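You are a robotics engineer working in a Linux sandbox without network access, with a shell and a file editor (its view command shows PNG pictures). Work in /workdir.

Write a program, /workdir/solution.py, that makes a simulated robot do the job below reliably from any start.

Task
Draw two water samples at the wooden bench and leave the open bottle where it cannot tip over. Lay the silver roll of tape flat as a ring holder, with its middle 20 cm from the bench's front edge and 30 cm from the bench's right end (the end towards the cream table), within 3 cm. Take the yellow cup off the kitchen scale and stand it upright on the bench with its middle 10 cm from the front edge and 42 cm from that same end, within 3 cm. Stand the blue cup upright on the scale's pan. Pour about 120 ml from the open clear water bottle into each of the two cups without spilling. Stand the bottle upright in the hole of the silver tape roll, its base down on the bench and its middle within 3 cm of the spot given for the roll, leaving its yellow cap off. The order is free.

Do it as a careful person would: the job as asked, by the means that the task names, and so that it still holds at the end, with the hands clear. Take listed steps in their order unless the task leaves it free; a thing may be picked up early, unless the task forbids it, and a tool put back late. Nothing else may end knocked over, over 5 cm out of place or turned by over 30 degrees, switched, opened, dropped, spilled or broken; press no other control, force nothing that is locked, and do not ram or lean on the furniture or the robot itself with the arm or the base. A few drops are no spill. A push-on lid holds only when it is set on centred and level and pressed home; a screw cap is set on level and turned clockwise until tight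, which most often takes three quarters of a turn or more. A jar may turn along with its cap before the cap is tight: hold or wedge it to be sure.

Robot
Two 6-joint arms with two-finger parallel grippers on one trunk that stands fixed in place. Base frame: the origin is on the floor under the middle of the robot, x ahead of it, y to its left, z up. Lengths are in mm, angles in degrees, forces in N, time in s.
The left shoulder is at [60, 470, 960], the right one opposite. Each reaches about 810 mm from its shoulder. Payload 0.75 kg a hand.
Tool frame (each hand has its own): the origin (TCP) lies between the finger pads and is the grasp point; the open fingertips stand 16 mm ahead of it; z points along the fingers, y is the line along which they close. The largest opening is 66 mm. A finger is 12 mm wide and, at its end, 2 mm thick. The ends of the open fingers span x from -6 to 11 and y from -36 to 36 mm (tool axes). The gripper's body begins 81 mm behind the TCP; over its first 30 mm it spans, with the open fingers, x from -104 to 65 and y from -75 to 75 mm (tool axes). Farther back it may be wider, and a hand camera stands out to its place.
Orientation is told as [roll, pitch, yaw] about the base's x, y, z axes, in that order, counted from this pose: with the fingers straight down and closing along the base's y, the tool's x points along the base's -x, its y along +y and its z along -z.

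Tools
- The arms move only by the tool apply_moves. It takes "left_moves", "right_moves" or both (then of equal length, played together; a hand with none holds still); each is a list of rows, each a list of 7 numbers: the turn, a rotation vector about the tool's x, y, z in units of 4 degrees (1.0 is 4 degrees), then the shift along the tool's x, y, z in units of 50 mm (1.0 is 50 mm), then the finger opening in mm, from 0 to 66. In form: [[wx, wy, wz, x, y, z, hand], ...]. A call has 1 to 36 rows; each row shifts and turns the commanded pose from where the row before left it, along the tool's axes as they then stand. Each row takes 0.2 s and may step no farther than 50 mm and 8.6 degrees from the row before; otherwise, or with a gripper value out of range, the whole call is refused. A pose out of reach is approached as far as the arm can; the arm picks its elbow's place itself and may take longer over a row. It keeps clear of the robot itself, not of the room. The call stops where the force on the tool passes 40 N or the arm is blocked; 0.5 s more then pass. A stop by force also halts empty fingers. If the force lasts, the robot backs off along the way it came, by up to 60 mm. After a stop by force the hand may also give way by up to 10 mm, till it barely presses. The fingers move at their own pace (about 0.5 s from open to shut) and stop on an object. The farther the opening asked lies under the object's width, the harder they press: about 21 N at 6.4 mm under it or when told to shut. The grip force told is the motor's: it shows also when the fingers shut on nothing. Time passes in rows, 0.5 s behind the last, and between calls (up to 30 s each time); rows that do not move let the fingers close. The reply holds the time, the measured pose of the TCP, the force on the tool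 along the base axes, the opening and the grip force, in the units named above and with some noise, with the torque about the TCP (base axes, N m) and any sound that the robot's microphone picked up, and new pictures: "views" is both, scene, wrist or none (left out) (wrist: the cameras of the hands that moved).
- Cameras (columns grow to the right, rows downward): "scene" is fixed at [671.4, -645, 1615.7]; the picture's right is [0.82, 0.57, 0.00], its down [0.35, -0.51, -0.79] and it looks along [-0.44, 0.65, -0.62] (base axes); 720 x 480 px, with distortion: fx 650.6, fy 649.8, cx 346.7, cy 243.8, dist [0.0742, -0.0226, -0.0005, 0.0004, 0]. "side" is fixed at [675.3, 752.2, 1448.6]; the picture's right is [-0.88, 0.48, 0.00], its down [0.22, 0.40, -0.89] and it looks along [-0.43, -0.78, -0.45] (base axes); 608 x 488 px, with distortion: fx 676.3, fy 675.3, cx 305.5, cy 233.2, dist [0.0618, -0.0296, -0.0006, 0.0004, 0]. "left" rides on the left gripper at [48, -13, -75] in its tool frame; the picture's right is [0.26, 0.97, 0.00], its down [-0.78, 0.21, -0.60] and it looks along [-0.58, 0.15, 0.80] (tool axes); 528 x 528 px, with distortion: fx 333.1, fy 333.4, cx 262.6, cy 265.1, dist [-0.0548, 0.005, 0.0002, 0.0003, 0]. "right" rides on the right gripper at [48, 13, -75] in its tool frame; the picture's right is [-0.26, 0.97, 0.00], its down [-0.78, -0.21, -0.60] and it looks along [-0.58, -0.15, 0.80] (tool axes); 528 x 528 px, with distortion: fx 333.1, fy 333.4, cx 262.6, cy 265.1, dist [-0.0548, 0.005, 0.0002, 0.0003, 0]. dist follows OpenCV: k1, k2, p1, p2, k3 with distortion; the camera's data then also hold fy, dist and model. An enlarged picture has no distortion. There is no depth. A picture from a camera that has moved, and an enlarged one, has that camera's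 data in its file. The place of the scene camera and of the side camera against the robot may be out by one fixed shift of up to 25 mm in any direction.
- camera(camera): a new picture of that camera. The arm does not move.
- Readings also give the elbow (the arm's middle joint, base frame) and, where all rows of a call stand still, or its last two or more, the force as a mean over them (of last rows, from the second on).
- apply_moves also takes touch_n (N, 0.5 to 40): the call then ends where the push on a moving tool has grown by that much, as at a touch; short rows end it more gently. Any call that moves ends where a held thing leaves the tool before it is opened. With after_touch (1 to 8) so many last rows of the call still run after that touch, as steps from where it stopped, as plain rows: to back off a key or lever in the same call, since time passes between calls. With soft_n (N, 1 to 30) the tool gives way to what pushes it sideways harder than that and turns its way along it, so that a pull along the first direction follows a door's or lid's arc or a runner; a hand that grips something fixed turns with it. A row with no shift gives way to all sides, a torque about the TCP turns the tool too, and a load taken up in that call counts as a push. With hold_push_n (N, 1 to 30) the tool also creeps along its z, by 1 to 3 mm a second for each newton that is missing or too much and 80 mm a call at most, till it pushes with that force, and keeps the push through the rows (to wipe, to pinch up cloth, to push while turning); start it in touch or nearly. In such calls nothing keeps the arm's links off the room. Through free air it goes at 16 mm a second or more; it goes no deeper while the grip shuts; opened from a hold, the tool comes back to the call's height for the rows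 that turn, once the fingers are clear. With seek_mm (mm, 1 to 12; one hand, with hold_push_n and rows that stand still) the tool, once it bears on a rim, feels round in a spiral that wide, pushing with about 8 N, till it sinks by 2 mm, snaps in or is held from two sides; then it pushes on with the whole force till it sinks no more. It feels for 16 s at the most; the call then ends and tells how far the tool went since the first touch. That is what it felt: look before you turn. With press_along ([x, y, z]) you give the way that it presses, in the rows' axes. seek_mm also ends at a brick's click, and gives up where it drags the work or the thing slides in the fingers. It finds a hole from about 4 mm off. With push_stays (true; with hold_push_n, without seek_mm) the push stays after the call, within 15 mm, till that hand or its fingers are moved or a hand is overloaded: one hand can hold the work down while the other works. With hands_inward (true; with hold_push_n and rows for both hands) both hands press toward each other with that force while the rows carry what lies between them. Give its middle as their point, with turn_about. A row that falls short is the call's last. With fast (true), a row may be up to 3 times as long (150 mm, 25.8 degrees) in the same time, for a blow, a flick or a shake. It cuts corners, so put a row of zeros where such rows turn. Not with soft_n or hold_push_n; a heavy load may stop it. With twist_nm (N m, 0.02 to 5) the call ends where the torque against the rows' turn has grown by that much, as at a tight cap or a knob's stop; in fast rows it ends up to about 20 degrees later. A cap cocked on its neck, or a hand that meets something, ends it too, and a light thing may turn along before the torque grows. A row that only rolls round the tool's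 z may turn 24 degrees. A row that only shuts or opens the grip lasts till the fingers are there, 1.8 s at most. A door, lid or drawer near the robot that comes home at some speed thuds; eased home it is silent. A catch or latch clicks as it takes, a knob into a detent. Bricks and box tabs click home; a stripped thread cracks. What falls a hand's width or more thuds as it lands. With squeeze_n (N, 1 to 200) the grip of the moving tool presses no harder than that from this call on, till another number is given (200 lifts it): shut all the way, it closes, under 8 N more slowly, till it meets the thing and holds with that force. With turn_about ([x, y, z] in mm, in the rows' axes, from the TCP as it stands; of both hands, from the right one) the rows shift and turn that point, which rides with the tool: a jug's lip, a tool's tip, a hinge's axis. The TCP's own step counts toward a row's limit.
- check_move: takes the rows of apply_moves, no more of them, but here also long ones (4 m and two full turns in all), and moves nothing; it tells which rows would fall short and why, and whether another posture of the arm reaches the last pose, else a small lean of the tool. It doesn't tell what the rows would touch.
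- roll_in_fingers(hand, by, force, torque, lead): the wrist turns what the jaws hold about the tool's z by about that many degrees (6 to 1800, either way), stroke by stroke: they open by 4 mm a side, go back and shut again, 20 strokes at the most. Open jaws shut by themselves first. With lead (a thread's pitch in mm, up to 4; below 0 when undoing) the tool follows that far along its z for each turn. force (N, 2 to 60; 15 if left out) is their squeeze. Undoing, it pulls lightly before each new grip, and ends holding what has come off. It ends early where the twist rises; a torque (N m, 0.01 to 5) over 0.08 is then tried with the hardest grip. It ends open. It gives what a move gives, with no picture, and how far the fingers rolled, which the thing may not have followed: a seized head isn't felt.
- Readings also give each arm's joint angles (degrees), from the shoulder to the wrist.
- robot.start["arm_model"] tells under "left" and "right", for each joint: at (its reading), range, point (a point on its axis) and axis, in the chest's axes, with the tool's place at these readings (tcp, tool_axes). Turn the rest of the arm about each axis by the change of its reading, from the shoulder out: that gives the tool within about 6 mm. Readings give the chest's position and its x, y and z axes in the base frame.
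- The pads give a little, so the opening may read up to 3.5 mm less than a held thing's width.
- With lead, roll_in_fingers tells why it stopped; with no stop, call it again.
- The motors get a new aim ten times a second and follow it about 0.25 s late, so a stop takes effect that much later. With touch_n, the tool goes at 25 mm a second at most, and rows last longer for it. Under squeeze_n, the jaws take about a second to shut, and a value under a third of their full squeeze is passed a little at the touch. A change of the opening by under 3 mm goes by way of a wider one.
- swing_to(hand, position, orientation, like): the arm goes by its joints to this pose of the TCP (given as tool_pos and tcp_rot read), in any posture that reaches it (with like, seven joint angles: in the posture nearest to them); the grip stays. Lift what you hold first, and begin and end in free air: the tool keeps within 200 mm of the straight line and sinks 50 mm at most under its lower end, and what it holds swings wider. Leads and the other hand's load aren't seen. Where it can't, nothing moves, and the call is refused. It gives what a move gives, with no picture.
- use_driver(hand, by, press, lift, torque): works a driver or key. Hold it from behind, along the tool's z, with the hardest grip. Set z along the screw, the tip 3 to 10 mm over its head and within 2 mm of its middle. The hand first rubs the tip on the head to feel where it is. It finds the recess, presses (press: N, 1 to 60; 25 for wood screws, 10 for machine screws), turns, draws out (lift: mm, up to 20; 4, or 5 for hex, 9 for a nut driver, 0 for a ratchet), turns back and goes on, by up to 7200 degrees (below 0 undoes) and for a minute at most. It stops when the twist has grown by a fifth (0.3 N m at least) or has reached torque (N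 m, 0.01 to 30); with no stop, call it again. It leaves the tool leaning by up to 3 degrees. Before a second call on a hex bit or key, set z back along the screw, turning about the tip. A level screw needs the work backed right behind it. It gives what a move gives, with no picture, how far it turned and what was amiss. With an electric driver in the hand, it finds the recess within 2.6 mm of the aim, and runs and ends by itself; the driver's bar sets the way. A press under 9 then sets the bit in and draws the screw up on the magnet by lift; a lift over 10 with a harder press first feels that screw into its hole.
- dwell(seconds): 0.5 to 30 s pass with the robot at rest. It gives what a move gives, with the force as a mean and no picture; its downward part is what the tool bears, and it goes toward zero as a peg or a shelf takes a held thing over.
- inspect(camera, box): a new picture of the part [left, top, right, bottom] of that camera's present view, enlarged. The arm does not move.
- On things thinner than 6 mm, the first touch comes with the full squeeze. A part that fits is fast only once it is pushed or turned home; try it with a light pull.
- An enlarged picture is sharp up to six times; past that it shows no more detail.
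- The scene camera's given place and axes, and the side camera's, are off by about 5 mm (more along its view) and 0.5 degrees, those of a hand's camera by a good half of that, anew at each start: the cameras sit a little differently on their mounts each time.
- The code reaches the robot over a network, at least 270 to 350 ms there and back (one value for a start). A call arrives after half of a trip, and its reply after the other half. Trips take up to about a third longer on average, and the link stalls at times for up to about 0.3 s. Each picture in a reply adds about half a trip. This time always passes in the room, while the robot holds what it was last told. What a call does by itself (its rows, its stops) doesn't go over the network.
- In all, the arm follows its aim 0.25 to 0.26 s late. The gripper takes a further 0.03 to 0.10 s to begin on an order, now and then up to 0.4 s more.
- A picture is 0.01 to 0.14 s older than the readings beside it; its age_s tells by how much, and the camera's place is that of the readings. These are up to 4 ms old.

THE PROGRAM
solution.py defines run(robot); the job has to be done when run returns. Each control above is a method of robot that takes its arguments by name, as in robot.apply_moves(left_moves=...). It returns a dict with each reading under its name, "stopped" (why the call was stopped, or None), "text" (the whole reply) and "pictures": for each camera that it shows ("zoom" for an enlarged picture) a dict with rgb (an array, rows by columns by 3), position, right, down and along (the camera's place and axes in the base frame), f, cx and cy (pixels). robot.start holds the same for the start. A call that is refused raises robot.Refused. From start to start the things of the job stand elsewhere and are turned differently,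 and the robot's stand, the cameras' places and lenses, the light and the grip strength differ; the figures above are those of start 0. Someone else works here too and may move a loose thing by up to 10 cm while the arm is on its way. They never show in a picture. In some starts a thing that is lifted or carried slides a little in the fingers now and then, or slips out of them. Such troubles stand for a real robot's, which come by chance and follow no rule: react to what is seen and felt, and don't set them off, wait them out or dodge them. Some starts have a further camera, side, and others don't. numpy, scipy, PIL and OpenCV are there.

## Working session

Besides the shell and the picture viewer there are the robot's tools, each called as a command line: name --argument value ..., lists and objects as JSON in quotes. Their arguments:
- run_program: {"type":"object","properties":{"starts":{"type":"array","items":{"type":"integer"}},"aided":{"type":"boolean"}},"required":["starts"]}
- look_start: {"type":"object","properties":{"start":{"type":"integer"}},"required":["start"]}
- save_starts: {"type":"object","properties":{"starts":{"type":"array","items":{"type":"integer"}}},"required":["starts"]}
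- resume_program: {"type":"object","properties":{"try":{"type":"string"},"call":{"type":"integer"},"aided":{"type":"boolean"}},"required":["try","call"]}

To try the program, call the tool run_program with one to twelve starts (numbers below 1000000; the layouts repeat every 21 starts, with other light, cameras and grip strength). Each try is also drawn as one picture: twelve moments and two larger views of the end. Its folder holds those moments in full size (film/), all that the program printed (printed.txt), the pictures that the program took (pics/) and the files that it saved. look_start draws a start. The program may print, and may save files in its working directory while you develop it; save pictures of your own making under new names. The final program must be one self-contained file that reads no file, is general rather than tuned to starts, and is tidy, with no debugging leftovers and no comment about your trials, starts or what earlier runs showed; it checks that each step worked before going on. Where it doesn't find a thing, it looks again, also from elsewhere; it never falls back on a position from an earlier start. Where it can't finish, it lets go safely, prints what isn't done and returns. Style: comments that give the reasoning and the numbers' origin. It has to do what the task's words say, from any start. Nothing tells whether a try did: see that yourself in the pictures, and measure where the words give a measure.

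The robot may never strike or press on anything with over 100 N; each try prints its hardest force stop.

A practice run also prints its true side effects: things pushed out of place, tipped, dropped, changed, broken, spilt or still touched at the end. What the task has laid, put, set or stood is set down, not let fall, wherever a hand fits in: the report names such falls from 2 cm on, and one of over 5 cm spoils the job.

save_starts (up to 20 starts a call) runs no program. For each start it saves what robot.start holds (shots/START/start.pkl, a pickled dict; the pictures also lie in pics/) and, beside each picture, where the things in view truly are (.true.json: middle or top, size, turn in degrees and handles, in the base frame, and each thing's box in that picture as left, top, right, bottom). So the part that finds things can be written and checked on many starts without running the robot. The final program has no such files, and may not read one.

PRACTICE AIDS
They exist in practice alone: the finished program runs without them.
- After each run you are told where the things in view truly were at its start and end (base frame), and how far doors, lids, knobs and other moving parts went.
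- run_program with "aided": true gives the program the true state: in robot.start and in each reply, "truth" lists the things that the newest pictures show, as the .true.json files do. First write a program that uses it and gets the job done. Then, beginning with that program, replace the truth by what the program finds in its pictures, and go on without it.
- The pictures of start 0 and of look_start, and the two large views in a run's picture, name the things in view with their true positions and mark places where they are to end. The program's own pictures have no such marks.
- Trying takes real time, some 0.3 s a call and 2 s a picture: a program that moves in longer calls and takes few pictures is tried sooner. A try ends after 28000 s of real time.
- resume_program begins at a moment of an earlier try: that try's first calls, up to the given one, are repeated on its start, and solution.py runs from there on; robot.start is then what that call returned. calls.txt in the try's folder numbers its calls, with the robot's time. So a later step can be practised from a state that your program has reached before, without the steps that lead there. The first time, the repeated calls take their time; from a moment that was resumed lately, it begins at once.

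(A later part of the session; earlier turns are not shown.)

```bash
cd /workdir; cat dev/p3_world.py
```

```text
# ---------------------------------------------------------------------------------------------
# What is where: one Kalman filter over the arms' errors, the cameras' errors and the things
# ---------------------------------------------------------------------------------------------
HANDS = ("left", "right")
JOINT_PLAY = 0.15       # degrees that constant joint offsets leave unexplained
STANDING = np.array([1, 1, 0, 0, 0, 0.0])   # a round thing on a level support has two freedoms
IN_FINGERS = np.array([3, 3, 3, 2.5, 2.5, 2.5])
LIKELY = 0.2            # share of an outline that must match before a place is tried out


def camera_pose(data):
    u, _, v = np.linalg.svd(np.array([data["right"], data["down"], data["along"]], float).T)
    return np.array(data["position"], float), u @ v


def read_pose(reply, hand):
    axes = Rotation.from_euler("xyz", reply[hand + "_tcp_rot"], degrees=True).as_matrix()
    return np.array(reply[hand + "_tool_pos"], float), axes @ FINGERS_DOWN


class World:
    """The filter's state is a set of named blocks of six numbers, each a small correction."""

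    def __init__(self, start):
        self.state, self.cov, self.slot = np.zeros(0), np.zeros((0, 0)), {}
        self.linkage = {hand: Linkage(start, hand) for hand in HANDS}
        self.joints, self.read, self.opening = {}, {}, {}
        self.anchor = {}    # the pose that each block of a camera or a thing corrects
        self.holder = {}    # the hand that a thing is in; its anchor is then in that hand's axes
        self.load = {hand: 0.0 for hand in HANDS}
        self.balance = {}
        for camera, data in start["pictures"].items():
            if camera in HANDS:
                self.anchor[camera] = compose(invert(read_pose(start, camera)), camera_pose(data))
                self.reset(camera, [2.5] * 3 + [0.25] * 3)
                self.reset((camera, "offsets"), [1.5, 2, 2, 3, 2.5, 3])
                self.reset((camera, "play"), [JOINT_PLAY] * 6)
                self.reset((camera, "give"), [0, 0.3, 0.3, 0.7, 0.7, 0.7])  # degrees per N m
                self.reset((camera, "base"), [1.5] * 3 + [0.15] * 3)
            else:
                self.anchor[camera] = camera_pose(data)
                self.reset(camera, [13] * 3 + [0.4] * 3)
        self.note(start)

    def reset(self, key, spread):
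        """Start a block anew, at zero and with this uncertainty."""
        if key not in self.slot:
            self.slot[key] = np.arange(len(self.state), len(self.state) + 6)
            self.state, self.cov = np.pad(self.state, (0, 6)), np.pad(self.cov, (0, 6))
        self.state[self.slot[key]] = 0
        self.cov[self.slot[key]] = self.cov[:, self.slot[key]] = 0
        self.loosen(key, spread)

    def loosen(self, key, spread):
        self.cov[self.slot[key], self.slot[key]] += np.square(spread)

    def block(self, key):
        return self.state[self.slot[key]]

    def note(self, reply):
        """Take over a reply's readings. The joints' play is forgotten as the arm moves on."""
        for hand in HANDS:
            joints = np.array(reply[hand + "_joint angles"])[Linkage.JOINTS]
            kept = math.exp(-norm(joints - self.joints.get(hand, joints)) / 40)
            play = self.slot[hand, "play"]
            self.state[play] *= kept
            self.cov[play] *= kept
            self.cov[:, play] *= kept
            self.loosen((hand, "play"), JOINT_PLAY * math.sqrt(1 - kept * kept))
            self.joints[hand], self.read[hand] = joints, read_pose(reply, hand)
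            self.opening[hand] = reply[hand + "_opening"]

    # ----- poses -----------------------------------------------------------------------------

    def joint_errors(self, hand, joints):
        """True minus read angles: offsets, play, and the give under the held weight."""
        (place, _), points, axes = self.linkage[hand].forward(joints)
        weight = -9.81e-6 * self.load[hand] * UP    # times a lever in mm this gives N m
        torque = (np.cross(place - points, weight) * axes).sum(1)
        return (self.block((hand, "offsets")) + self.block((hand, "play"))
                + self.block((hand, "give")) * torque)

    def base_error(self, hand):
        shoulder = self.linkage[hand].shoulder, np.eye(3)
        return compose(nudge(shoulder, self.block((hand, "base"))), invert(shoulder))

    def tool(self, hand):
        """Where the tool truly is."""
        forward, joints = self.linkage[hand].forward, self.joints[hand]
        true = forward(joints + self.joint_errors(hand, joints))[0]
        finer = compose(invert(forward(joints)[0]), self.read[hand])  # angles read only to 0.1
        return compose(self.base_error(hand), compose(true, finer))

    def joints_for(self, hand, pose, near):
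        """The joint readings at which the tool truly has this pose; None if out of reach."""
        joints = self.linkage[hand].inverse(compose(invert(self.base_error(hand)), pose), near)
        return None if joints is None else joints - self.joint_errors(hand, joints)

    def balls(self, hand, pose=None, opening=None):
        """Middles and radii of balls that cover an arm, now or at another pose of its tool."""
        pose = pose or self.tool(hand)
        finger = FINGER_BALLS + [0, (self.opening[hand] if opening is None else opening) / 2, 0, 0]
        local = np.vstack([finger, finger * [1, -1, 1, 1], BODY_BALLS,
                           np.r_[self.anchor[hand][0] - 5 * UP, HAND_CAMERA_R]])
        linkage = self.linkage[hand]
        joints = linkage.inverse(pose, 0)
        shoulder, _, elbow, wrist = linkage.forward(
            self.joints[hand] if joints is None else joints)[1][:4]
        links = np.vstack([np.linspace(elbow, shoulder, 4, False), np.linspace(wrist, elbow, 6)])
        return (np.vstack([pose[0] + local[:, :3] @ pose[1].T, links]),
                np.r_[local[:, 3], np.full(len(links), LINK_R)])

    def knows(self, name):
        return name in self.anchor

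    def carrier(self, name):
        return name if name in HANDS else self.holder.get(name)

    def local(self, name):
        return nudge(self.anchor[name], self.block(name))

    def pose(self, name):
        """The pose of a camera or a thing; a thing's origin is the middle of its foot."""
        hand = self.carrier(name)
        return compose(self.tool(hand), self.local(name)) if hand else self.local(name)

    def put(self, name, pose, spread):
        self.holder.pop(name, None)
        self.anchor[name] = pose
        self.reset(name, spread)

    def stand(self, name, place, spread):
        """Note a round thing as standing upright at a place, on the bench or on the scale."""
        self.put(name, (self.on_support(place), np.eye(3)), STANDING * spread)

    def take(self, name, hand):
        self.put(name, compose(invert(self.tool(hand)), self.pose(name)), IN_FINGERS)
        self.holder[name] = hand

    def on_support(self, places):
        """These places with the height of what lies under them."""
        places = np.array(places, float)
        height = np.full(places.shape[:-1], BENCH_Z)
        if self.knows("scale"):
            middle, axes = self.pose("scale")
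            local = (places[..., :2] - middle[:2]) @ axes[:2, :2]
            height += SCALE_H * (abs(local) < SCALE_HALF).all(-1)
        return np.concatenate([places[..., :2], height[..., None]], -1)

    def spot(self, name, local):
        """A place given in the bench's or the scale's own axes."""
        return self.on_support(compose(self.pose(name), (np.r_[local, 0], np.eye(3)))[0])

    def sensitivity(self, pose_of, name):
        """How a pose shifts and turns with each number of the state (6 rows)."""
        hand = self.carrier(name)
        keys = [name] + [(hand, part) for part in ("offsets", "play", "give", "base") if hand]
        before, rows = pose_of(name), np.zeros((6, len(self.state)))
        for i in np.concatenate([self.slot[key] for key in keys]):
            if self.cov[i, i] > 0:
                self.state[i] += 0.01
                after = pose_of(name)
                self.state[i] -= 0.01
                skew = after[1] @ before[1].T
                spin = np.degrees([skew[2, 1], skew[0, 2], skew[1, 0]])
                rows[:, i] = np.r_[after[0] - before[0], spin] / 0.01
        return rows

    # ----- pictures --------------------------------------------------------------------------

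    def picture(self, camera, data):
        """A balanced picture; a camera's balance comes from its first good view of the wood."""
        if camera in HANDS:
            self.read[camera] = compose(camera_pose(data), invert(self.anchor[camera]))
        if camera not in self.balance:
            raw = Picture(camera, data, np.ones(3))
            x, y = np.meshgrid(np.arange(250, 800, 8), np.arange(-500, 500, 8))
            pixels = raw.project(self.pose(camera), np.stack([x, y, 0 * x + BENCH_Z], -1))
            rgb = raw.sample(pixels)[raw.contains(pixels)]
            rgb = rgb[(rgb[:, 0] > 80) & (abs(rgb[:, 0] / (rgb[:, 2] + 1) - 1.52) < 0.35)]
            if len(rgb) < 300:
                return raw
            self.balance[camera] = WOOD / np.median(rgb, 0)
        return Picture(camera, data, self.balance[camera])

    @staticmethod
    def outline(name, pose, eye):
        if name == "scale":
            return scale_outline(pose)
        return bench_outline(pose, eye) if name == "bench" else round_outline(name, pose, eye)

    def unhidden(self, name, eye, points, poses):
        """Which points of a thing have no other thing in front of them."""
        free = np.ones(points.shape[:-1], bool)
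        for other, pose in poses.items():
            if other != name and other in SOLIDS:
                free &= ~behind(eye, points, pose, SOLIDS[other])
        return free

    def poses(self):
        return {name: self.pose(name) for name in LOOSE + ("scale", "bench") if self.knows(name)}

    def aim_camera(self, picture):
        """Search the turns of a camera that is still far off for the one that fits the things."""
        eye, poses = self.pose(picture.camera), self.poses()
        rows = self.sensitivity(self.pose, picture.camera)
        cov = rows @ self.cov @ rows.T
        distance = min([norm(poses[name][0] - eye[0]) for name in LOOSE if name in poses] or [500])
        doubt = math.sqrt(np.trace(cov[3:, 3:]) / 3
                          + np.trace(cov[:3, :3]) / 3 * math.degrees(1 / distance) ** 2)
        focal = picture.focal[0]
        if math.radians(doubt) * focal < 4:
            return None
        span = math.radians(min(3 * doubt, 10)) * focal
        shifts = np.array(list(itertools.product(np.arange(-span, span, 3), repeat=2)))[:, None]
        best = 8, None      # fewer fitting points than this is chance
        for roll in np.linspace(-2, 2, 7) * math.sqrt(np.trace(cov[3:, 3:]) / 3):
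            rolled, score = (eye[0], eye[1] @ about_z(roll)), np.zeros(len(shifts))
            for name in set(LOOSE) & set(poses) - set(self.holder):
                for mark in self.outline(name, poses[name], eye[0]):
                    if mark.colour:
                        pixels, normals = mark.seen_from(picture, rolled)
                        score += picture.agreement(mark, pixels + shifts, normals, 4).sum(1)
            if score.max() > best[0]:
                du, dv = np.degrees(shifts[score.argmax(), 0] / focal)
                best = score.max(), rolled[1] @ turn([dv, -du, 0])
        return None if best[1] is None else (rows[3:], turn_between(eye[1], best[1]))

    def measure(self, picture, names, reach):
        """Trace the outlines in a picture: per name the offsets, their sensitivity and noise."""
        eye, poses = self.pose(picture.camera), self.poses()
        eye_rows = self.sensitivity(self.pose, picture.camera)
        arms = [self.balls(hand) for hand in HANDS if hand != picture.camera]
        for name in names:
            if name == "fingers":
                if picture.camera not in HANDS or picture.camera in self.holder.values():
                    continue
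                pose = self.tool(picture.camera)
                rows = self.sensitivity(self.tool, picture.camera)
                marks = finger_outline(pose, self.opening[picture.camera])
            else:
                pose, rows = poses[name], self.sensitivity(self.pose, name)
                marks = self.outline(name, pose, eye[0])
            for mark in marks:
                pixels, normals = mark.seen_from(picture, eye)
                shown = picture.contains(pixels)
                if name != "fingers":
                    shown &= self.unhidden(name, eye[0], mark.points, poses)
                    for middles, radii in arms:
                        shown &= ~behind_balls(eye[0], mark.points, middles, radii)
                if not shown.any():
                    continue
                points, pixels, normals = mark.points[shown], pixels[shown], normals[shown]
                # Near things are traced in steps of more than a pixel, to reach as far in mm.
                grain = np.clip(0.8 * picture.focal[0] / norm(points - eye[0]).mean(), 1, 5)
                offsets, found = picture.trace(mark, pixels, grain * normals, reach)
                covered = likeness("black", picture.sample((pixels - 2 * normals)[None]))[0] > 0.5
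                pull = np.stack([((picture.project(eye, points + 0.1 * e) - pixels) * normals)
                                 .sum(1) / 0.1 for e in np.eye(3)], 1)
                slope = (np.c_[pull, np.radians(np.cross(points - pose[0], pull))] @ rows
                         - np.c_[pull, np.radians(np.cross(points - eye[0], pull))] @ eye_rows)
                # Neighbouring points err alike, so each counts for less than its own scatter.
                noise = 1.5 * np.hypot(0.4, mark.slack * norm(pull))
                yield (name, offsets[found], slope[found] / grain, noise[found] / grain,
                       (found | ~covered).sum())

    def solve(self, pictures, names, reaches):
        """The best state for these pictures, its covariance, and per name (fitting, expected).

        The filter itself is left as it was.
        """
        prior = self.state.copy()
        for rows, wanted in filter(None, map(self.aim_camera, pictures)):
            self.state += self.cov @ rows.T @ np.linalg.solve(
                rows @ self.cov @ rows.T + 0.01 * np.eye(3), wanted)
        cov, tally = self.cov, {}
        for reach in reaches:
            parts = [part for picture in pictures for part in self.measure(picture, names, reach)]
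            if not parts:
                break
            offsets, slope, noise = (np.concatenate([p[i] for p in parts]) for i in (1, 2, 3))
            wanted, left = offsets + slope @ (self.state - prior), offsets
            for _ in range(3):      # reweighting: points far from the rest are other edges
                weight = 1 / (noise ** 2 * (1 + (left / np.maximum(noise, reach / 4)) ** 2))
                info = slope.T @ (slope * weight[:, None])
                cov = self.cov @ np.linalg.inv(np.eye(len(prior)) + info @ self.cov)
                step = cov @ slope.T @ (weight * wanted)
                left = wanted - slope @ step
            self.state = prior + step
            tally = {name: np.zeros(2) for name in names}
            for name, offsets, _, noise, expected in parts:
                tally[name] += (abs(offsets) < 2 * noise).sum(), expected
        best, self.state = self.state, prior
        return best, (cov + cov.T) / 2, tally

    def fit(self, pictures, names=None, reaches=(12, 8, 5, 3, 3)):
        """Update the filter from pictures. Returns the names seen and those missed in place."""
        names = list(names or self.poses())
        seen, missed = [], []
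        while names:
            state, cov, tally = self.solve(pictures, names, reaches)
            share = {name: fitting / expected for name, (fitting, expected) in tally.items()
                     if expected >= 12}
            worst = min(share, key=share.get, default=None)
            if worst is None or share[worst] > 0.5:
                self.state, self.cov = state, cov
                seen = [name for name in share if tally[name][0] >= 16]
                break
            names.remove(worst)     # it is not where it was, and must not drag the rest along
            missed.append(worst)
        return seen, missed

    def rate(self, name, pictures, places, axes, step):
        """For many places on a grid, the share of a thing's outline that the pictures show."""
        poses, scores = self.poses(), []
        for picture in pictures:
            eye = self.pose(picture.camera)
            reach = max(2.5, 0.7 * step * picture.focal[0] / norm(places.mean(0) - eye[0]))
            fits = []
            for mark in self.outline(name, (places, axes), eye[0]):
                if mark.colour:
                    fit = picture.agreement(mark, *mark.seen_from(picture, eye), reach)
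                    fits.append(fit * self.unhidden(name, eye[0], mark.points, poses))
            scores.append(np.concatenate(fits, -1).mean(-1) if fits else np.zeros(len(places)))
        return (np.max(scores, 0) + np.mean(scores, 0)) / 2

    def search(self, name, pictures, middle, span, step, yaws=(0,), height=None):
        """The best pose within span of a middle, and its rating."""
        x, y = (np.arange(-s, s + 1, step) + m for m, s in zip(middle, np.broadcast_to(span, 2)))
        places = self.on_support(np.array(list(itertools.product(x, y))))
        if height is not None:
            places[:, 2] = height
        best = -1, None
        for yaw in yaws:
            score = self.rate(name, pictures, places, about_z(yaw), step)
            if score.max() > best[0]:
                best = score.max(), (places[score.argmax()], about_z(yaw))
        return best

    def find(self, name, pictures, span=None):
        """Seek a thing within span of its last place, or wherever the arms could work on it."""
        if name == "bench":
            score, pose = self.search(name, pictures, (270, -500), 160, 8, range(-12, 13, 4))
            spread = [20, 20, 0, 0, 0, 3]
        elif name == "scale":       # the task says that the yellow cup starts on it
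            middle = self.pose("scale" if span else "yellow")[0]
            score, pose = self.search(name, pictures, middle, span or 80, 6, range(-90, 91, 6),
                                      BENCH_Z)
            spread = [20, 20, 0, 0, 0, 4]
        elif span:
            score, pose = self.search(name, pictures, self.pose(name)[0], span, 5)
            spread = STANDING * 10
        else:
            height = BENCH_Z + SCALE_H if name == "yellow" and not self.knows("scale") else None
            score, pose = self.search(name, pictures, (450, -50), (260, 400), 6, height=height)
            spread = STANDING * 40
        if score > LIKELY:
            self.put(name, pose, spread)
        return score > LIKELY

    def locate(self, name, pictures, span=None):
        """Find a thing and fit its outline; if either fails, all is left as it was."""
        before = copy.deepcopy((self.state, self.cov, self.slot, self.anchor, self.holder))
        if self.find(name, pictures, span) and name in self.fit(pictures, [name])[0]:
            return True
        self.state, self.cov, self.slot, self.anchor, self.holder = before
        return False
```

```bash
cd /workdir; cat dev/p4_arm.py dev/p5_eyes.py
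```

```text
# ---------------------------------------------------------------------------------------------
# Moving an arm
# ---------------------------------------------------------------------------------------------
ROW_S, ROW_MM, ROW_DEG, MOST_ROWS = 0.2, 50.0, 4.0, 36      # the units and limits of apply_moves
REST_ROWS = 3           # the soft joints creep on for about a second after a move
ROOMY = 25.0            # more clearance than this makes a way no better
CEILING = BENCH_Z + BOTTLE_H + 30   # above this a hand passes over everything within its reach
NO_WAY = -1000.0


def gap_to(points, pose, solid):
    """How far points are from a thing; below zero inside it."""
    local = (points - pose[0]) @ pose[1]
    radius, bottom, top = np.array(solid, float).T[..., None]
    out = norm(local[:, :2]) - radius
    over = np.maximum(bottom - local[:, 2], local[:, 2] - top)
    return np.where((out > 0) & (over > 0), np.hypot(out, over), np.maximum(out, over)).min(0)


def hull(name):
    """Points on a thing's surface, in its own axes."""
    spokes = np.array([level(a) for a in range(0, 360, 20)])
    return np.vstack([radius * spokes + h * UP for radius, bottom, top in SOLIDS[name]
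                      for h in np.linspace(bottom, top, 2 + int(top - bottom) // 25)])


def way_through(poses, step=25.0):
    """Poses along straight lines through the given ones, at most step mm or step / 3 deg apart."""
    way = [poses[0]]
    for a, b in zip(poses, poses[1:]):
        count = math.ceil(max(norm(b[0] - a[0]), 3 * norm(turn_between(a[1], b[1])), 1e-6) / step)
        way += [between(a, b, (i + 1) / count) for i in range(count)]
    return way


class Arm:
    """Moves one tool to true poses, which the World turns into readings."""

    def __init__(self, robot, world, hand):
        self.robot, self.world, self.hand = robot, world, hand
        self.other = HANDS[1 - HANDS.index(hand)]
        self.linkage = world.linkage[hand]
        self.command, self.opening = world.read[hand], OPEN
        self.stopped = None

    def pose(self):
        return self.world.tool(self.hand)

    def bearing(self, place):
        """The heading of a place from the shoulder: the wrist is straightest when aimed so."""
        return heading(place - self.linkage.shoulder)

    # ----- planning --------------------------------------------------------------------------

    def joints_along(self, way, near=0.0, planning=True):
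        """Joint readings along a way; None if it leaves the reach or whirls the wrist round.

        Plans keep further from the limits, to leave something for later corrections.
        """
        margin, straightest = (8, 42) if planning else (0, 12)
        path = []
        for pose in way:
            joints = self.world.joints_for(self.hand, pose, near)
            if joints is None or (abs(joints - self.linkage.limits.mean(1))
                                  > np.ptp(self.linkage.limits, axis=1) / 2 - margin).any():
                return None
            if joints[2] < straightest or (path and abs(joints - path[-1]).max() > 60):
                return None
            path.append(joints)
            near = joints[3]
        return path

    def clearance(self, way, opening=None, touching=(), load=None, others=None):
        """The least gap, along a way, from this arm and its load to everything else.

        touching names things that the arm may touch; load is (name, pose in the tool's axes).
        """
        world, gaps = self.world, [ROOMY]
        carried = [name for name, hand in world.holder.items() if hand == self.hand]
        if load is None and carried:
            load = carried[0], world.local(carried[0])
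        things = {name: pose for name, pose in world.poses().items()
                  if name in SOLIDS and name not in (*touching, *carried, load and load[0])}
        middles, radii = map(np.concatenate, zip(*(world.balls(self.hand, pose, opening)
                                                   for pose in way)))
        for beside in others or [None]:
            far_middles, far_radii = world.balls(self.other, beside)
            gaps.append((norm(middles[:, None] - far_middles) - radii[:, None] - far_radii).min()
                        - 15)   # the arms' own planner wants more room than things need
        if load:
            surface = np.vstack([place + hull(load[0]) @ axes.T
                                 for place, axes in (compose(pose, load[1]) for pose in way)])
            middles, radii = np.vstack([middles, surface]), np.pad(radii, (0, len(surface)))
        gaps += [(gap_to(middles, pose, SOLIDS[name]) - radii).min()
                 for name, pose in things.items()]
        return min(*gaps, (middles[:, 2] - radii - world.on_support(middles)[:, 2]).min())

    def room(self, poses, near=0.0, planning=True, **options):
        """The clearance along lines through these poses; NO_WAY if the arm can't follow them."""
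        way = way_through(poses)
        if self.joints_along(way, near, planning) is None:
            return NO_WAY
        return self.clearance(way, **options)

    def above(self, pose):
        """A pose up and back from this one, from which the hand can swing over everything."""
        middles, radii = self.world.balls(self.hand, pose)
        rise = max(0, CEILING - (middles[:, 2] - radii)[:-10].min())
        inward = -level(self.bearing(pose[0]))
        options = [shifted(pose, rise * UP + back * inward) for back in range(0, 201, 25)]
        return max(options, key=lambda high: min(self.room([pose, high], planning=False),
                                                 self.room([high]), 12))

    # ----- moving ----------------------------------------------------------------------------

    def send(self, commands, **options):
        """Command these poses, one a row. Returns False if the robot stopped on the way."""
        for first in range(0, len(commands), MOST_ROWS):
            before, rows = self.command, []
            for pose in commands[first:first + MOST_ROWS]:
                spin = before[1].T @ turn_between(before[1], pose[1]) / ROW_DEG
                shift = before[1].T @ (pose[0] - before[0]) / ROW_MM
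                rows.append([*spin.tolist(), *shift.tolist(), self.opening])
                before = pose
            reply = self.robot.apply_moves(**{self.hand + "_moves": rows}, **options)
            self.world.note(reply)
            self.stopped = reply["stopped"]
            self.command = self.world.read[self.hand] if self.stopped else before
            if self.stopped:
                return False
        return True

    def move(self, *poses, speed=120.0, rest=REST_ROWS):
        """Run along lines through these poses, easing in and out; 4 mm count as one degree.

        The command keeps its present lead over the reading, which takes up the arm's sag.
        """
        way = way_through([self.pose(), *poses], 8)
        path = self.joints_along(way, self.world.joints[self.hand][3], planning=False)
        if path is None:
            raise Trouble(f"the {self.hand} arm can't reach where it has to go")
        readings = [self.linkage.forward(joints)[0] for joints in path]
        lead = np.r_[self.command[0] - readings[0][0], turn_between(readings[0][1], self.command[1])]
        lengths = np.cumsum([0] + [max(norm(b[0] - a[0]), 4 * norm(turn_between(a[1], b[1])), 1e-6)
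                                   for a, b in zip(readings, readings[1:])])
        speed = min(speed, 105.0)   # at its fastest, 1.5 times this, a row stays under 8.6 degrees
        count = math.ceil(lengths[-1] / speed / ROW_S)
        share = np.arange(1, count + 1) / count
        at = np.interp(share ** 2 * (3 - 2 * share) * lengths[-1], lengths, range(len(lengths)))
        index = np.minimum(at.astype(int), len(readings) - 2)
        commands = [nudge(between(readings[i], readings[i + 1], a - i), lead)
                    for i, a in zip(index, at)]
        return self.send(commands + commands[-1:] * rest)

    def settle(self, pose, within=1.5, tries=4):
        """Correct until the tool is there; within may differ along the tool's three axes."""
        for _ in range(tries):
            place, axes = self.pose()
            if ((abs((pose[0] - place) @ axes) < within).all()
                    and norm(turn_between(axes, pose[1])) < 0.8):
                return True
            if not self.move(pose, speed=40):
                return False
        return False

    def grip(self, opening):
        """Set the fingers, and return the opening that they read afterwards."""
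        self.opening = float(opening)
        self.send([self.command] * 5)
        return self.world.opening[self.hand]

    def swing(self, pose):
        joints = self.world.joints_for(self.hand, pose, 0)
        if joints is None:
            raise Trouble(f"the {self.hand} arm can't reach where it has to go")
        self.command = self.linkage.forward(joints)[0]
        angles = Rotation.from_matrix(self.command[1] @ FINGERS_DOWN).as_euler("xyz", degrees=True)
        self.robot.swing_to(hand=self.hand, position=self.command[0].tolist(),
                            orientation=angles.tolist(), like=np.insert(joints, 2, 0).tolist())
        self.world.note(self.robot.dwell(seconds=1.0))  # the wrist takes that long to come to rest

    def travel(self, pose):
        """Take the empty hand to a pose: straight if there is room, else over everything."""
        here, near = self.pose(), self.world.joints[self.hand][3]
        way = way_through([here, pose])
        path = self.joints_along(way, near, planning=False)
        if path and abs(path[-1][3]) < 90 and self.clearance(way) > self.clearance([here, pose]) - 3:
            self.move(pose)
            return
        out, back = self.above(here), self.above(pose)
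        if norm(out[0] - here[0]) > 1:
            self.move(out, rest=0)
        self.swing(back)
        if norm(back[0] - pose[0]) > 1:
            self.move(pose)


# ---------------------------------------------------------------------------------------------
# Looking
# ---------------------------------------------------------------------------------------------
STRAY = 130.0           # others move things by up to 100 mm
SIGHT = about_y(-19)[:, 2]  # in the tool's axes, the line of sight that the fingers hide least


class Eyes:
    """Takes pictures and keeps the World up to date with them."""

    def __init__(self, robot, world):
        self.robot, self.world = robot, world
        self.first = {camera: world.picture(camera, data)
                      for camera, data in robot.start["pictures"].items()}
        self.fixed = [camera for camera in self.first if camera not in HANDS]

    def snap(self, camera):
        return self.world.picture(camera, self.robot.camera(camera=camera)["pictures"][camera])

    def zoom(self, camera, point, radius):
        """An enlarged picture of what lies within radius of a point; None if it is out of view."""
        eye, whole = self.world.pose(camera), self.first[camera]
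        middle = whole.project(eye, point)
        half = radius * whole.focal[0] / norm(point - eye[0])
        box = np.clip([middle - half, middle + half], 0, whole.size).astype(int)
        if (box[1] - box[0] < 0.7 * half).any() or (point - eye[0]) @ eye[1][:, 2] < 0:
            return None
        reply = self.robot.inspect(camera=camera, box=box.ravel().tolist())
        return self.world.picture(camera, reply["pictures"]["zoom"])

    def take(self, hands, point=None, radius=190):
        """Pictures from these hands and, if a point is given, of it from the fixed cameras."""
        zooms = [self.zoom(camera, point, radius) for camera in self.fixed if point is not None]
        return [self.snap(hand) for hand in hands] + list(filter(None, zooms))

    def study(self, pictures, afresh=None):
        """Fit all things, and seek those that have gone. Returns the names of the things seen.

        The thing named afresh is sought without trusting that it has stayed in its place.
        """
        world = self.world
        seen, missed = world.fit(pictures, [name for name in world.poses() if name != afresh])
        for name in missed + [afresh]:
            if name in LOOSE + ("scale",) and name not in world.holder:
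                if world.locate(name, pictures, STRAY):
                    seen.append(name)
        return seen

    def viewpoint(self, hand, point, distance, yaw, down):
        """The tool's pose from which its camera has a point in plain view at this distance."""
        axes = aim(yaw, down)
        return point - axes @ (distance * SIGHT + self.world.local(hand)[0]), axes

    def viewpoints(self, arm, points, distance, others=None):
        """Poses for watching these points, the best first: roomy, steep and with nothing between."""
        world, middle, rated = self.world, np.mean(points, 0), []
        poses = world.poses()
        arms = [world.balls(arm.other, beside) for beside in others or [None]]
        for farther, off, down in itertools.product((0, 50, 110), (0, -20, 20, -40, 40),
                                                    (85, 70, 55, 40)):
            pose = self.viewpoint(arm.hand, middle, distance + farther, arm.bearing(middle) + off,
                                  down)
            eye = compose(pose, world.local(arm.hand))[0]
            shown = world.unhidden(None, eye, points, poses)
            for middles, radii in arms:
                shown &= ~behind_balls(eye, points, middles, radii)
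            room = arm.room([pose], others=others)
            if room > 10:
                rated.append((room + 60 * shown.mean() + (down - abs(off) - farther) / 10, pose))
        return [pose for _, pose in sorted(rated, key=lambda option: -option[0])]
```

```bash
cd /workdir; cat dev/p6_job.py; cat dev/tail.py dev/dbg.py dev/build.py dev/replay.py
```

```text
# ---------------------------------------------------------------------------------------------
# The job
# ---------------------------------------------------------------------------------------------
LIFT = 16.0             # things are carried this low, so that one that slips has not far to fall
HOVER = 75.0            # from this far above its grasp a hand's camera has the thing in view
GRAMS = {"tape": 250.0, "yellow": 45.0, "blue": 45.0, "bottle": 430.0}

# The roll and the cups are wider than the fingers open, so they are pinched by their wall:
# the wall's radius and height there, its lean, and the opening to go in with.
PINCH = {"tape": ((TAPE_R + TAPE_HOLE_R) / 2, TAPE_H - 14, 0.0, 48.0),
         "yellow": (CUP_RIM_R - 1.5, CUP_H - 7, CUP_TAPER, 36.0),
         "blue": (CUP_RIM_R - 1.5, CUP_H - 7, CUP_TAPER, 36.0)}

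# The bottle is held from the side near its weight's middle, high enough for the hand's camera,
# which hangs 65 mm under the fingers, to pass over the roll.
BOTTLE_GRIP_H = 102.0

# The lip's way while the bottle tilts: short of the cup's middle, and above its rim. The lip is
# over the cup well before the water reaches it, and the stream has the far half to land in.
TILTS, LIP_SHORT, LIP_ABOVE = (0, 30, 60, 75, 100), (85, 45, 14, 12, 12), (135, 110, 50, 27, 22)

# Places from which the hands survey the bench before anything is known: (hand, TCP, yaw). The
# fingers point down and stay above the bottle's height.
SURVEY = [("right", (330, -330, 1190), 45), ("left", (340, 270, 1190), -45),
          ("right", (360, -380, 1190), -120), ("right", (380, -200, 1200), 20),
          ("left", (300, 150, 1200), -70), ("right", (300, -470, 1200), -150),
          ("right", (400, -420, 1200), 60), ("left", (420, 380, 1200), -60),
          ("right", (450, -300, 1200), -100)]


def pinch_pose(name, place, side, yaw, down):
    """The tool astride a thing's wall, on the left (side 1) or the right (side -1) of it."""
    radius, height, taper, _ = PINCH[name]
    # Slanting fingers trail behind their tips; this centres them on the curved wall.
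    ahead = 9 * math.cos(math.radians(down)) * level(yaw)
    return (place + side * radius * level(yaw + 90) + ahead + height * UP,
            turn(-side * taper * level(yaw)) @ aim(yaw, down))


def best_of(options):
    """The (rating, ...) tuple with the highest rating."""
    return max(options, key=lambda option: option[0])


class Job:
    def __init__(self, robot):
        self.robot = robot
        self.world = World(robot.start)
        self.eyes = Eyes(robot, self.world)
        self.arms = {hand: Arm(robot, self.world, hand) for hand in HANDS}
        self.home = dict(self.world.read)
        self.grams = dict(GRAMS)

    def place_of(self, name):
        return self.world.pose(name)[0]

    def goal(self, name):
        if name == "blue":
            return self.world.spot("scale", PAN_MIDDLE)
        return self.world.spot("bench", YELLOW_SPOT if name == "yellow" else TAPE_SPOT)

    # ----- finding things --------------------------------------------------------------------

    def survey(self):
        """Find everything, and let each hand look often enough to learn its joints' errors."""
        world, eyes = self.world, self.eyes
        wanted = ("yellow", "scale", "blue", "tape", "bottle", "bench")

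        def seek(pictures, names):
            for name in names:
                if not world.knows(name) and (name != "scale" or world.knows("yellow")):
                    world.locate(name, pictures)

        for hand in HANDS:
            world.fit([eyes.first[hand]], ["fingers"])
        seek([eyes.first[camera] for camera in eyes.fixed], wanted[:4])
        for count, (hand, place, yaw) in enumerate(SURVEY, 1):
            self.arms[hand].swing((np.array(place, float), aim(yaw, 88)))
            pictures = eyes.take([hand])
            eyes.study(pictures)
            seek(pictures, wanted if yaw < -90 else wanted[:5])
            if count >= 3 and all(map(world.knows, wanted)):
                return
        raise Trouble("could not find the " + ", the ".join(
            name for name in wanted if not world.knows(name)))

    def sight(self, arm, name):
        """Find a standing thing afresh, from here or, failing that, from further off."""
        eyes, place = self.eyes, self.place_of(name)
        if name in eyes.study(eyes.take([arm.hand]), afresh=name):
            return
        for pose in eyes.viewpoints(arm, place + [[0, 0, 230.0]], 200)[::4][:3]:
            arm.travel(pose)
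            if name in eyes.study(eyes.take([arm.hand], place, 260), afresh=name):
                return
        raise Trouble(f"lost sight of the {name}")

    def check_hold(self, arm, name, hands):
        """Measure anew how a thing sits in the fingers. False if it has stayed behind or fallen."""
        world, eyes = self.world, self.eyes
        world.loosen(name, IN_FINGERS)
        pictures = eyes.take(hands, self.place_of(name) + SOLIDS[name][-1][2] / 2 * UP)
        if name not in eyes.study(pictures):
            world.loosen(name, 3 * IN_FINGERS)
            if name not in world.fit(pictures, [name], (30, 20, 12, 8, 5, 3, 3))[0]:
                return not world.locate(name, pictures, STRAY)
        foot = self.place_of(name)
        return foot[2] - world.on_support(foot)[2] > 4

    # ----- carrying --------------------------------------------------------------------------

    def tool_for(self, arm, name, place, like=None):
        """The tool's pose that has the held thing upright at a place, turned as little as may be."""
        local = self.world.local(name)
        axes = (like or arm.pose())[1] @ local[1]
        tilt = np.cross(axes[:, 2], UP)
        return compose((place, turn(unit(tilt) * lean(axes)) @ axes), invert(local))

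    def route(self, arm, end):
        """The lowest and straightest way with room for the held thing from here to a pose."""
        here, near = arm.pose(), self.world.joints[arm.hand][3]
        across = unit(np.cross(UP, end[0] - here[0]))
        options = []
        for higher, aside in itertools.product((0, 20, 50, 110), (0, 40, -40, 80, -80, 130, -130)):
            height = max(here[0][2], end[0][2]) + higher
            a, b = (shifted(pose, (height - pose[0][2]) * UP) for pose in (here, end))
            way = [a, shifted(between(a, b, 0.5), aside * across), b]
            room = arm.room(way, near, planning=False)
            options.append((min(room, 12) - higher / 25 - abs(aside) / 60, room, way + [end]))
            if options[0][0] >= 12:
                break
        _, room, way = best_of(options)
        if room < 2:
            raise Trouble("there is no free way for what the hand holds")
        return way

    def lift(self, arm, name):
        """Raise a gripped thing off its support; False if it did not come along."""
        self.world.take(name, arm.hand)
        self.world.load[arm.hand] = self.grams[name]
        raised = shifted(arm.pose(), LIFT * UP)
        arm.move(raised, speed=30)
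        arm.settle(raised, 3, 2)
        return self.check_hold(arm, name, [arm.hand])

    def lower(self, arm, name, place):
        """Set the held thing down. The last 2 mm of the aim take up the error in its height."""
        down = self.tool_for(arm, name, place - 2 * UP)
        arm.move(down, speed=25)
        for _ in range(2):
            if arm.pose()[0][2] > down[0][2] + 1:
                arm.move(shifted(arm.pose(), (down[0] - arm.pose()[0]) * UP), speed=25)

    def release(self, arm, name):
        """Open the fingers and draw them off: upward from a wall, backward from the bottle."""
        world = self.world
        if name in world.holder:
            world.stand(name, self.place_of(name), 3)
        world.load[arm.hand] = 0.0
        arm.grip(PINCH[name][3] if name in PINCH else OPEN)
        here = arm.pose()
        if name in PINCH:
            arm.move(shifted(here, HOVER * UP), speed=60)
            arm.grip(OPEN)
        else:
            back = -level(heading(here[1][:, 2]))
            arm.move(shifted(here, 40 * back), speed=30, rest=0)
            arm.move(shifted(here, 100 * back + 25 * UP), speed=60)

    def plan_pinch(self, arm, name):
        """The steepest pinch with room both here and at the goal: side, down and the two yaws."""
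        def best_yaw(place, side, down):
            options = []
            for off in range(-90, 91, 15):
                pose = pinch_pose(name, place, side, arm.bearing(place) + off, down)
                room = arm.room([shifted(pose, HOVER * UP), pose], touching=[name])
                options.append((min(room, 15) - abs(off) / 30, arm.bearing(place) + off))
            return best_of(options)

        plans = []
        for side, down in itertools.product((1, -1), (88, 75, 66, 58, 50, 42)):
            (here, yaw), (there, end_yaw) = (best_yaw(place, side, down)
                                             for place in (self.place_of(name), self.goal(name)))
            plans.append((min(here, there) + down / 5, min(here, there), side, down, yaw, end_yaw))
        _, room, *plan = best_of(plans)
        if room < 0:
            raise Trouble(f"there is no room to move the {name}")
        return plan

    def shift(self, name, hand):
        """Bring the roll or a cup to its goal, and see that it stands there."""
        arm, world = self.arms[hand], self.world
        for _ in range(7):
            planned = self.place_of(name)
            side, down, yaw, end_yaw = self.plan_pinch(arm, name)
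            arm.travel(shifted(pinch_pose(name, planned, side, yaw, down), HOVER * UP))
            self.sight(arm, name)
            grasp = pinch_pose(name, self.place_of(name), side, yaw, down)
            if norm(arm.pose()[0] - grasp[0] - HOVER * UP) > 20:
                continue            # it has been moved, and needs a new plan
            arm.opening = PINCH[name][3]
            arm.move(shifted(grasp, 40 * UP), speed=60)
            arm.settle(shifted(grasp, 40 * UP), 2.5, 2)
            arm.move(grasp, speed=40)
            arm.settle(grasp, (2.5, 1.2, 2.5), 3)
            arm.grip(0)
            if self.lift(arm, name):
                like = pinch_pose(name, self.goal(name), side, end_yaw, down)
                arm.move(*self.route(arm, self.tool_for(arm, name, self.goal(name) + LIFT * UP,
                                                        like)), speed=60)
                if self.check_hold(arm, name, [hand]):
                    arm.settle(self.tool_for(arm, name, self.goal(name) + LIFT * UP), 2.5, 3)
                    self.lower(arm, name, self.goal(name))
            self.release(arm, name)
            self.sight(arm, name)
            if norm(self.place_of(name) - self.goal(name)) < 12:
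                return
        raise Trouble(f"the {name} could not be brought to its place")

    # ----- the bottle ------------------------------------------------------------------------

    def bottle_way(self, yaw, down):
        """The tool's poses toward the bottle: looking, with its tips just short of it, holding."""
        grasp = self.place_of("bottle") + BOTTLE_GRIP_H * UP, aim(yaw, down)
        return shifted(grasp, 25 * UP - 110 * level(yaw)), shifted(grasp, -38 * level(yaw)), grasp

    def grasp_bottle(self):
        """The fingers open only 2 mm wider than the bottle, so they are centred from close by."""
        arm = self.arms["right"]
        for _ in range(7):
            planned = self.place_of("bottle")
            options = []
            for off, down in itertools.product(range(-40, 41, 8), (4, 12, 20)):
                yaw = arm.bearing(planned) + off
                room = arm.room(self.bottle_way(yaw, down), touching=["bottle"])
                options.append((min(room, 12) - abs(off) / 8 - down / 8, room, yaw, down))
            _, room, yaw, down = best_of(options)
            if room < 0:
                raise Trouble("there is no room to grasp the bottle")
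            arm.travel(self.bottle_way(yaw, down)[0])
            self.sight(arm, "bottle")
            if norm(arm.pose()[0] - self.bottle_way(yaw, down)[0][0]) > 20:
                continue
            arm.move(self.bottle_way(yaw, down)[1], speed=50)
            self.sight(arm, "bottle")
            _, near, grasp = self.bottle_way(yaw, down)
            if norm(arm.pose()[0] - near[0]) > 15:
                arm.move(shifted(arm.pose(), 25 * UP - 70 * level(yaw)), speed=50)
                continue
            arm.settle(near, (3, 0.5, 3), 6)
            halfway = between(near, grasp, 0.35)
            arm.move(halfway, speed=25)
            arm.settle(halfway, (3, 0.5, 4), 4)
            arm.move(grasp, speed=20)
            arm.settle(grasp, (3, 1.5, 2), 2)
            if arm.grip(0) > 2 * BOTTLE_R - 8 and self.lift(arm, "bottle"):
                return
            self.release(arm, "bottle")
        raise Trouble("the bottle could not be picked up")

    def pouring_pose(self, cup, yaw, tilt):
        """The tool's pose with the bottle tilted toward the left of yaw, its lip over the cup."""
        arm, toward = self.arms["right"], level(yaw + 90)
        local = self.world.local("bottle")
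        upright = self.tool_for(arm, "bottle", np.zeros(3), (None, aim(yaw, 5)))[1] @ local[1]
        tipping = turn(-tilt * level(yaw))
        lip = (self.place_of(cup) + (CUP_H + np.interp(tilt, TILTS, LIP_ABOVE)) * UP
               - np.interp(tilt, TILTS, LIP_SHORT) * toward)
        foot = lip - tipping @ (BOTTLE_H * UP + LIP_R * toward)
        return compose((foot, tipping @ upright), invert(local))

    def pouring_way(self, cup, yaw, start, end):
        count = 2 + int(abs(end - start) // 6)
        return [self.pouring_pose(cup, yaw, tilt) for tilt in np.linspace(start, end, count)]

    def watch(self, points, others, distance=230):
        """Bring the left hand's camera to where it sees these points while the right hand works."""
        left = self.arms["left"]
        poses = self.eyes.viewpoints(left, np.array(points), distance, others + [None])
        if not poses:
            raise Trouble("there is no place to watch from")
        left.travel(poses[0])

    def display_points(self):
        corners = itertools.product(*((m - h, m + h) for m, h in zip(DISPLAY_MIDDLE, DISPLAY_HALF)))
        return [self.world.spot("scale", corner) + UP for corner in corners]

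    def pour(self, cup):
        right, world, eyes = self.arms["right"], self.world, self.eyes
        bearing = right.bearing(self.place_of(cup))
        options = []
        for off in range(-30, 31, 6):
            way = self.pouring_way(cup, bearing + off, 0, 100)
            path = right.joints_along(way)
            if path:
                # Near a straight wrist small corrections need large turns of the forearm.
                bend = min(abs(joints[4]) for joints in path)
                options.append((min(right.clearance(way), 15) + min(bend, 15) / 2 - abs(off) / 20,
                                bearing + off))
        _, yaw = best_of(options)
        rim = self.place_of(cup) + (CUP_H + 25) * UP
        self.watch(self.display_points() + [rim] * 2, self.pouring_way(cup, yaw, 0, 100)[::4])
        self.sight(self.arms["left"], cup)
        right.move(*self.route(right, self.pouring_pose(cup, yaw, 0)), speed=50)
        self.check_hold(right, "bottle", HANDS)
        right.move(*self.pouring_way(cup, yaw, 0, 62), speed=50)
        self.check_hold(right, "bottle", HANDS)
        right.settle(self.pouring_pose(cup, yaw, 62), 2.5)
        for tilt in [66, 69, 72, 74, 76, 78, 79, 80, 81, 82, 83, 84, 85, 86, 87]:
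            right.move(self.pouring_pose(cup, yaw, tilt), speed=20, rest=0)
            for k in range(2):
                eyes.zoom("left", world.spot("scale", DISPLAY_MIDDLE), 60)
            eyes.study(eyes.take(["left"]))
        right.move(*self.pouring_way(cup, yaw, 87, 0), speed=60)
        eyes.study(eyes.take(["left"]))


def run(robot):
    job = Job(robot)
    job.survey()
    job.shift("tape", "right")
    job.grasp_bottle()
    job.pour("yellow")


# ======================= development only =======================
import pickle, time, sys, os, traceback
np.set_printoptions(precision=1, suppress=True, linewidth=200)
DEV = dict(replay=None, upto=0, draw=True)
#DEVCONF
def _pack(r):
    r = dict(r)
    r['pictures'] = {c: dict(d, rgb=cv2.imencode('.png', d['rgb'])[1].tobytes()) for c, d in (r.get('pictures') or {}).items()}
    return r
def _unpack(r):
    r = dict(r)
    r['pictures'] = {c: dict(d, rgb=cv2.imdecode(np.frombuffer(d['rgb'], np.uint8), 1)) for c, d in r['pictures'].items()}
    return r
def load_log(path):
    out = []
    with open(path, 'rb') as f:
        while True:
            try: out.append(pickle.load(f))
            except EOFError: return out
class EndOfLog(BaseException): pass
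class Rec:
    def __init__(self, robot, replay=None, upto=0, out='.'):
        self.real, self.n, self.out, self.t = robot, 0, out, 0
        self.old = load_log(replay)[:upto + 1] if replay else []
        self.Refused = robot.Refused if robot else type('Refused', (Exception,), {})
        self.start = _unpack(self.old[0][2]) if self.old else robot.start
        self.file = open(out + '/calls.pkl', 'wb') if robot else None
        self.save('start', {}, self.start)
        self.txt = open(out + '/log.txt', 'w')
    def save(self, name, kw, r):
        if self.file: pickle.dump((name, kw, _pack(r) if isinstance(r, dict) else r), self.file); self.file.flush()
    def __getattr__(self, name):
        def call(**kw):
            if self.n + 1 < len(self.old):
                self.n += 1
                oname, okw, r = self.old[self.n]
                if oname != name or okw.get('camera') != kw.get('camera'):
                    say('REPLAY DIVERGES', oname, name); raise EndOfLog
                if isinstance(r, str): self.save(name, kw, r); raise self.Refused(r)
                r = _unpack(r)
            elif self.real is None: raise EndOfLog
            else:
                try: r = getattr(self.real, name)(**kw)
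                except self.Refused as e:
                    self.n += 1; self.save(name, kw, str(e)); say('REFUSED', name, e); raise
                self.n += 1
            self.save(name, kw, r)
            self.t = r.get('time_s', self.t)
            if r.get('stopped'): say('STOPPED', r['stopped'])
            if r.get('sound') or 'icrophone' in r.get('text', '') or 'ound' in r.get('text', ''):
                say('TEXT', [l for l in r['text'].splitlines() if 'ound' in l or 'icrophone' in l])
            return r
        return call
REC = None
def say(*a): print(f'{REC.n:3d} {REC.t:5.0f}s', *a, file=REC.txt, flush=True)
def brief(v):
    if isinstance(v, Arm): return v.hand
    if isinstance(v, Picture): return v.camera
    if isinstance(v, tuple) and len(v) == 2 and isinstance(v[1], np.ndarray) and v[1].shape == (3, 3):
        z = v[1][:, 2]; return f'{np.round(v[0])}y{heading(z):.0f}d{-math.degrees(math.asin(np.clip(z[2],-1,1))):.0f}'
    if isinstance(v, (list, tuple)): return '[' + ','.join(map(brief, v[:6])) + ']'
    if isinstance(v, (float, np.floating)): return f'{v:.2f}'
    return str(v)
def spy(cls, name, after=None, before=False):
    f = getattr(cls, name, None)
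    if f is None: return
    def g(self, *a, **k):
        if before: say('>>', name, *map(brief, a))
        r = f(self, *a, **k)
        if after: after(self, r, *a, **k)
        return r
    setattr(cls, name, g)
#DBG
def _fit(w, r, pictures, names=None, *a):
    held = ' '.join(f'{n}@{w.local(n)[0]} foot{w.pose(n)[0]} lean{lean(w.pose(n)[1]):.1f}' for n in w.holder if n in r[0])
    one = f'{names[0]}={w.pose(names[0])[0]}' if names and len(names) == 1 and names[0] != 'fingers' else ''
    say('  fit', brief(pictures), 'seen', ','.join(r[0]), *(['MISSED', r[1]] if r[1] else []), one, held)
    if DEV['draw']:
        os.makedirs(REC.out + '/ov', exist_ok=True)
        for p in pictures: cv2.imwrite(f'{REC.out}/ov/{p.n:03d}_{p.camera}.jpg', overlay(w, p), [1, 85])
def _err(a, pose):
    p, R = a.pose(); return f'err{(p - pose[0]) @ R} {norm(turn_between(R, pose[1])):.1f}deg q{a.world.joints[a.hand].round()}'
spy(World, 'picture', lambda w, r, *a: setattr(r, 'n', REC.n))
spy(World, 'fit', _fit)
spy(World, 'search', lambda w, r, name, *a, **k: say('  search', name, brief(r[0]), brief(r[1][0])))
spy(Arm, 'move', lambda a, r, *p, **k: say('  move', a.hand, brief(p[-1]), _err(a, p[-1])))
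spy(Arm, 'swing', lambda a, r, p: say('  swing', a.hand, brief(p), _err(a, p)))
spy(Arm, 'grip', lambda a, r, o: say('  grip', a.hand, o, '->', r))
for _n in ('survey', 'shift', 'grasp_bottle', 'pour', 'lower', 'release', 'watch', 'stand_bottle', 'give_up'): spy(Job, _n, before=True)
for _n in ('plan_pinch', 'check_hold', 'route', 'weigh'): spy(Job, _n, (lambda n: lambda j, r, *a, **k: say(' ', n, '->', brief(r)))(_n))
spy(Job, '__init__', lambda j, r, *a: globals().update(JOB=j))
_run = run
def run(robot, out='.'):
    global REC
    REC = Rec(robot, DEV['replay'], DEV['upto'], out)
    t0 = time.process_time()
    try: _run(REC)
    except EndOfLog: pass
    except Exception:
        say(traceback.format_exc()); print(traceback.format_exc()[-600:])
    w = JOB.world
    say('END cpu', round(time.process_time() - t0), *(f'{n}{p[0]}' for n, p in w.poses().items()))
    for h in HANDS: say(h, 'mount', w.block(h), 'off', w.block((h, 'offsets')), 'give', w.block((h, 'give')), 'base', w.block((h, 'base')))
def overlay(w,pic,names=None,scale=1):
    img=np.clip(pic.rgb,0,255).astype(np.uint8)[...,::-1].copy()
    if scale!=1: img=cv2.resize(img,None,fx=scale,fy=scale,interpolation=cv2.INTER_CUBIC)
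    eye,poses=w.pose(pic.camera),w.poses()
    marks=[(n,m) for n in (names or poses) for m in w.outline(n,poses[n],eye[0])]
    if pic.camera in HANDS: marks+=[('fingers',m) for m in finger_outline(w.tool(pic.camera),w.opening[pic.camera])]
    for n,m in marks:
        px,nr=m.seen_from(pic,eye)
        ok=pic.contains(px)
        if n!='fingers': ok&=w.unhidden(n,eye[0],m.points,poses)
        if not ok.any(): continue
        off,f=pic.trace(m,px[ok],nr[ok],3)
        for p,g in zip(px[ok],f):
            cv2.circle(img,tuple(int(round(((v+.5)*scale-.5)*16)) for v in p),22,(0,255,0) if g else (255,0,255),-1,cv2.LINE_AA,4)
    return img
#!/usr/bin/env python3
"""build.py [final | RUN UPTO]: writes ../solution.py"""
import sys,glob,os
os.chdir('/workdir/dev')
def source(): return ''.join(open(f).read().rstrip('\n')+'\n\n\n' for f in sorted(glob.glob('p[0-9]*_*.py'))).rstrip('\n')+'\n'
def dev(conf=''): return source()+open('tail.py').read().replace('#DBG',open('dbg.py').read()).replace('#DEVCONF',conf)
if __name__=='__main__':
    a=sys.argv[1:]
    if a==['final']: s=source()
    elif len(a)==2: s=dev(f"DEV.update(replay='/workdir/runs/{a[0]}/calls.pkl',upto={a[1]})")
    else: s=dev()
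    compile(s,'solution.py','exec'); open('../solution.py','w').write(s); print(len(s.splitlines()),'lines')
#!/usr/bin/env python3
"""replay.py RUN [UPTO]: re-run the present code on a run's recorded replies -> dev/rp/RUN/"""
import sys,os,build,shutil
def replay(name,upto=10**6,draw=True):
    s=build.dev(f"DEV.update(replay='/workdir/runs/{name}/calls.pkl',upto={upto},draw={draw})")
    out=f'/workdir/dev/rp/{name}'; shutil.rmtree(out,True); os.makedirs(out); open(out+'/src.py','w').write(s)
    g={}; exec(compile(s,out+'/src.py','exec'),g); g['run'](None,out); return g
if __name__=='__main__': replay(sys.argv[1],int(sys.argv[2]) if len(sys.argv)>2 else 10**6)
```

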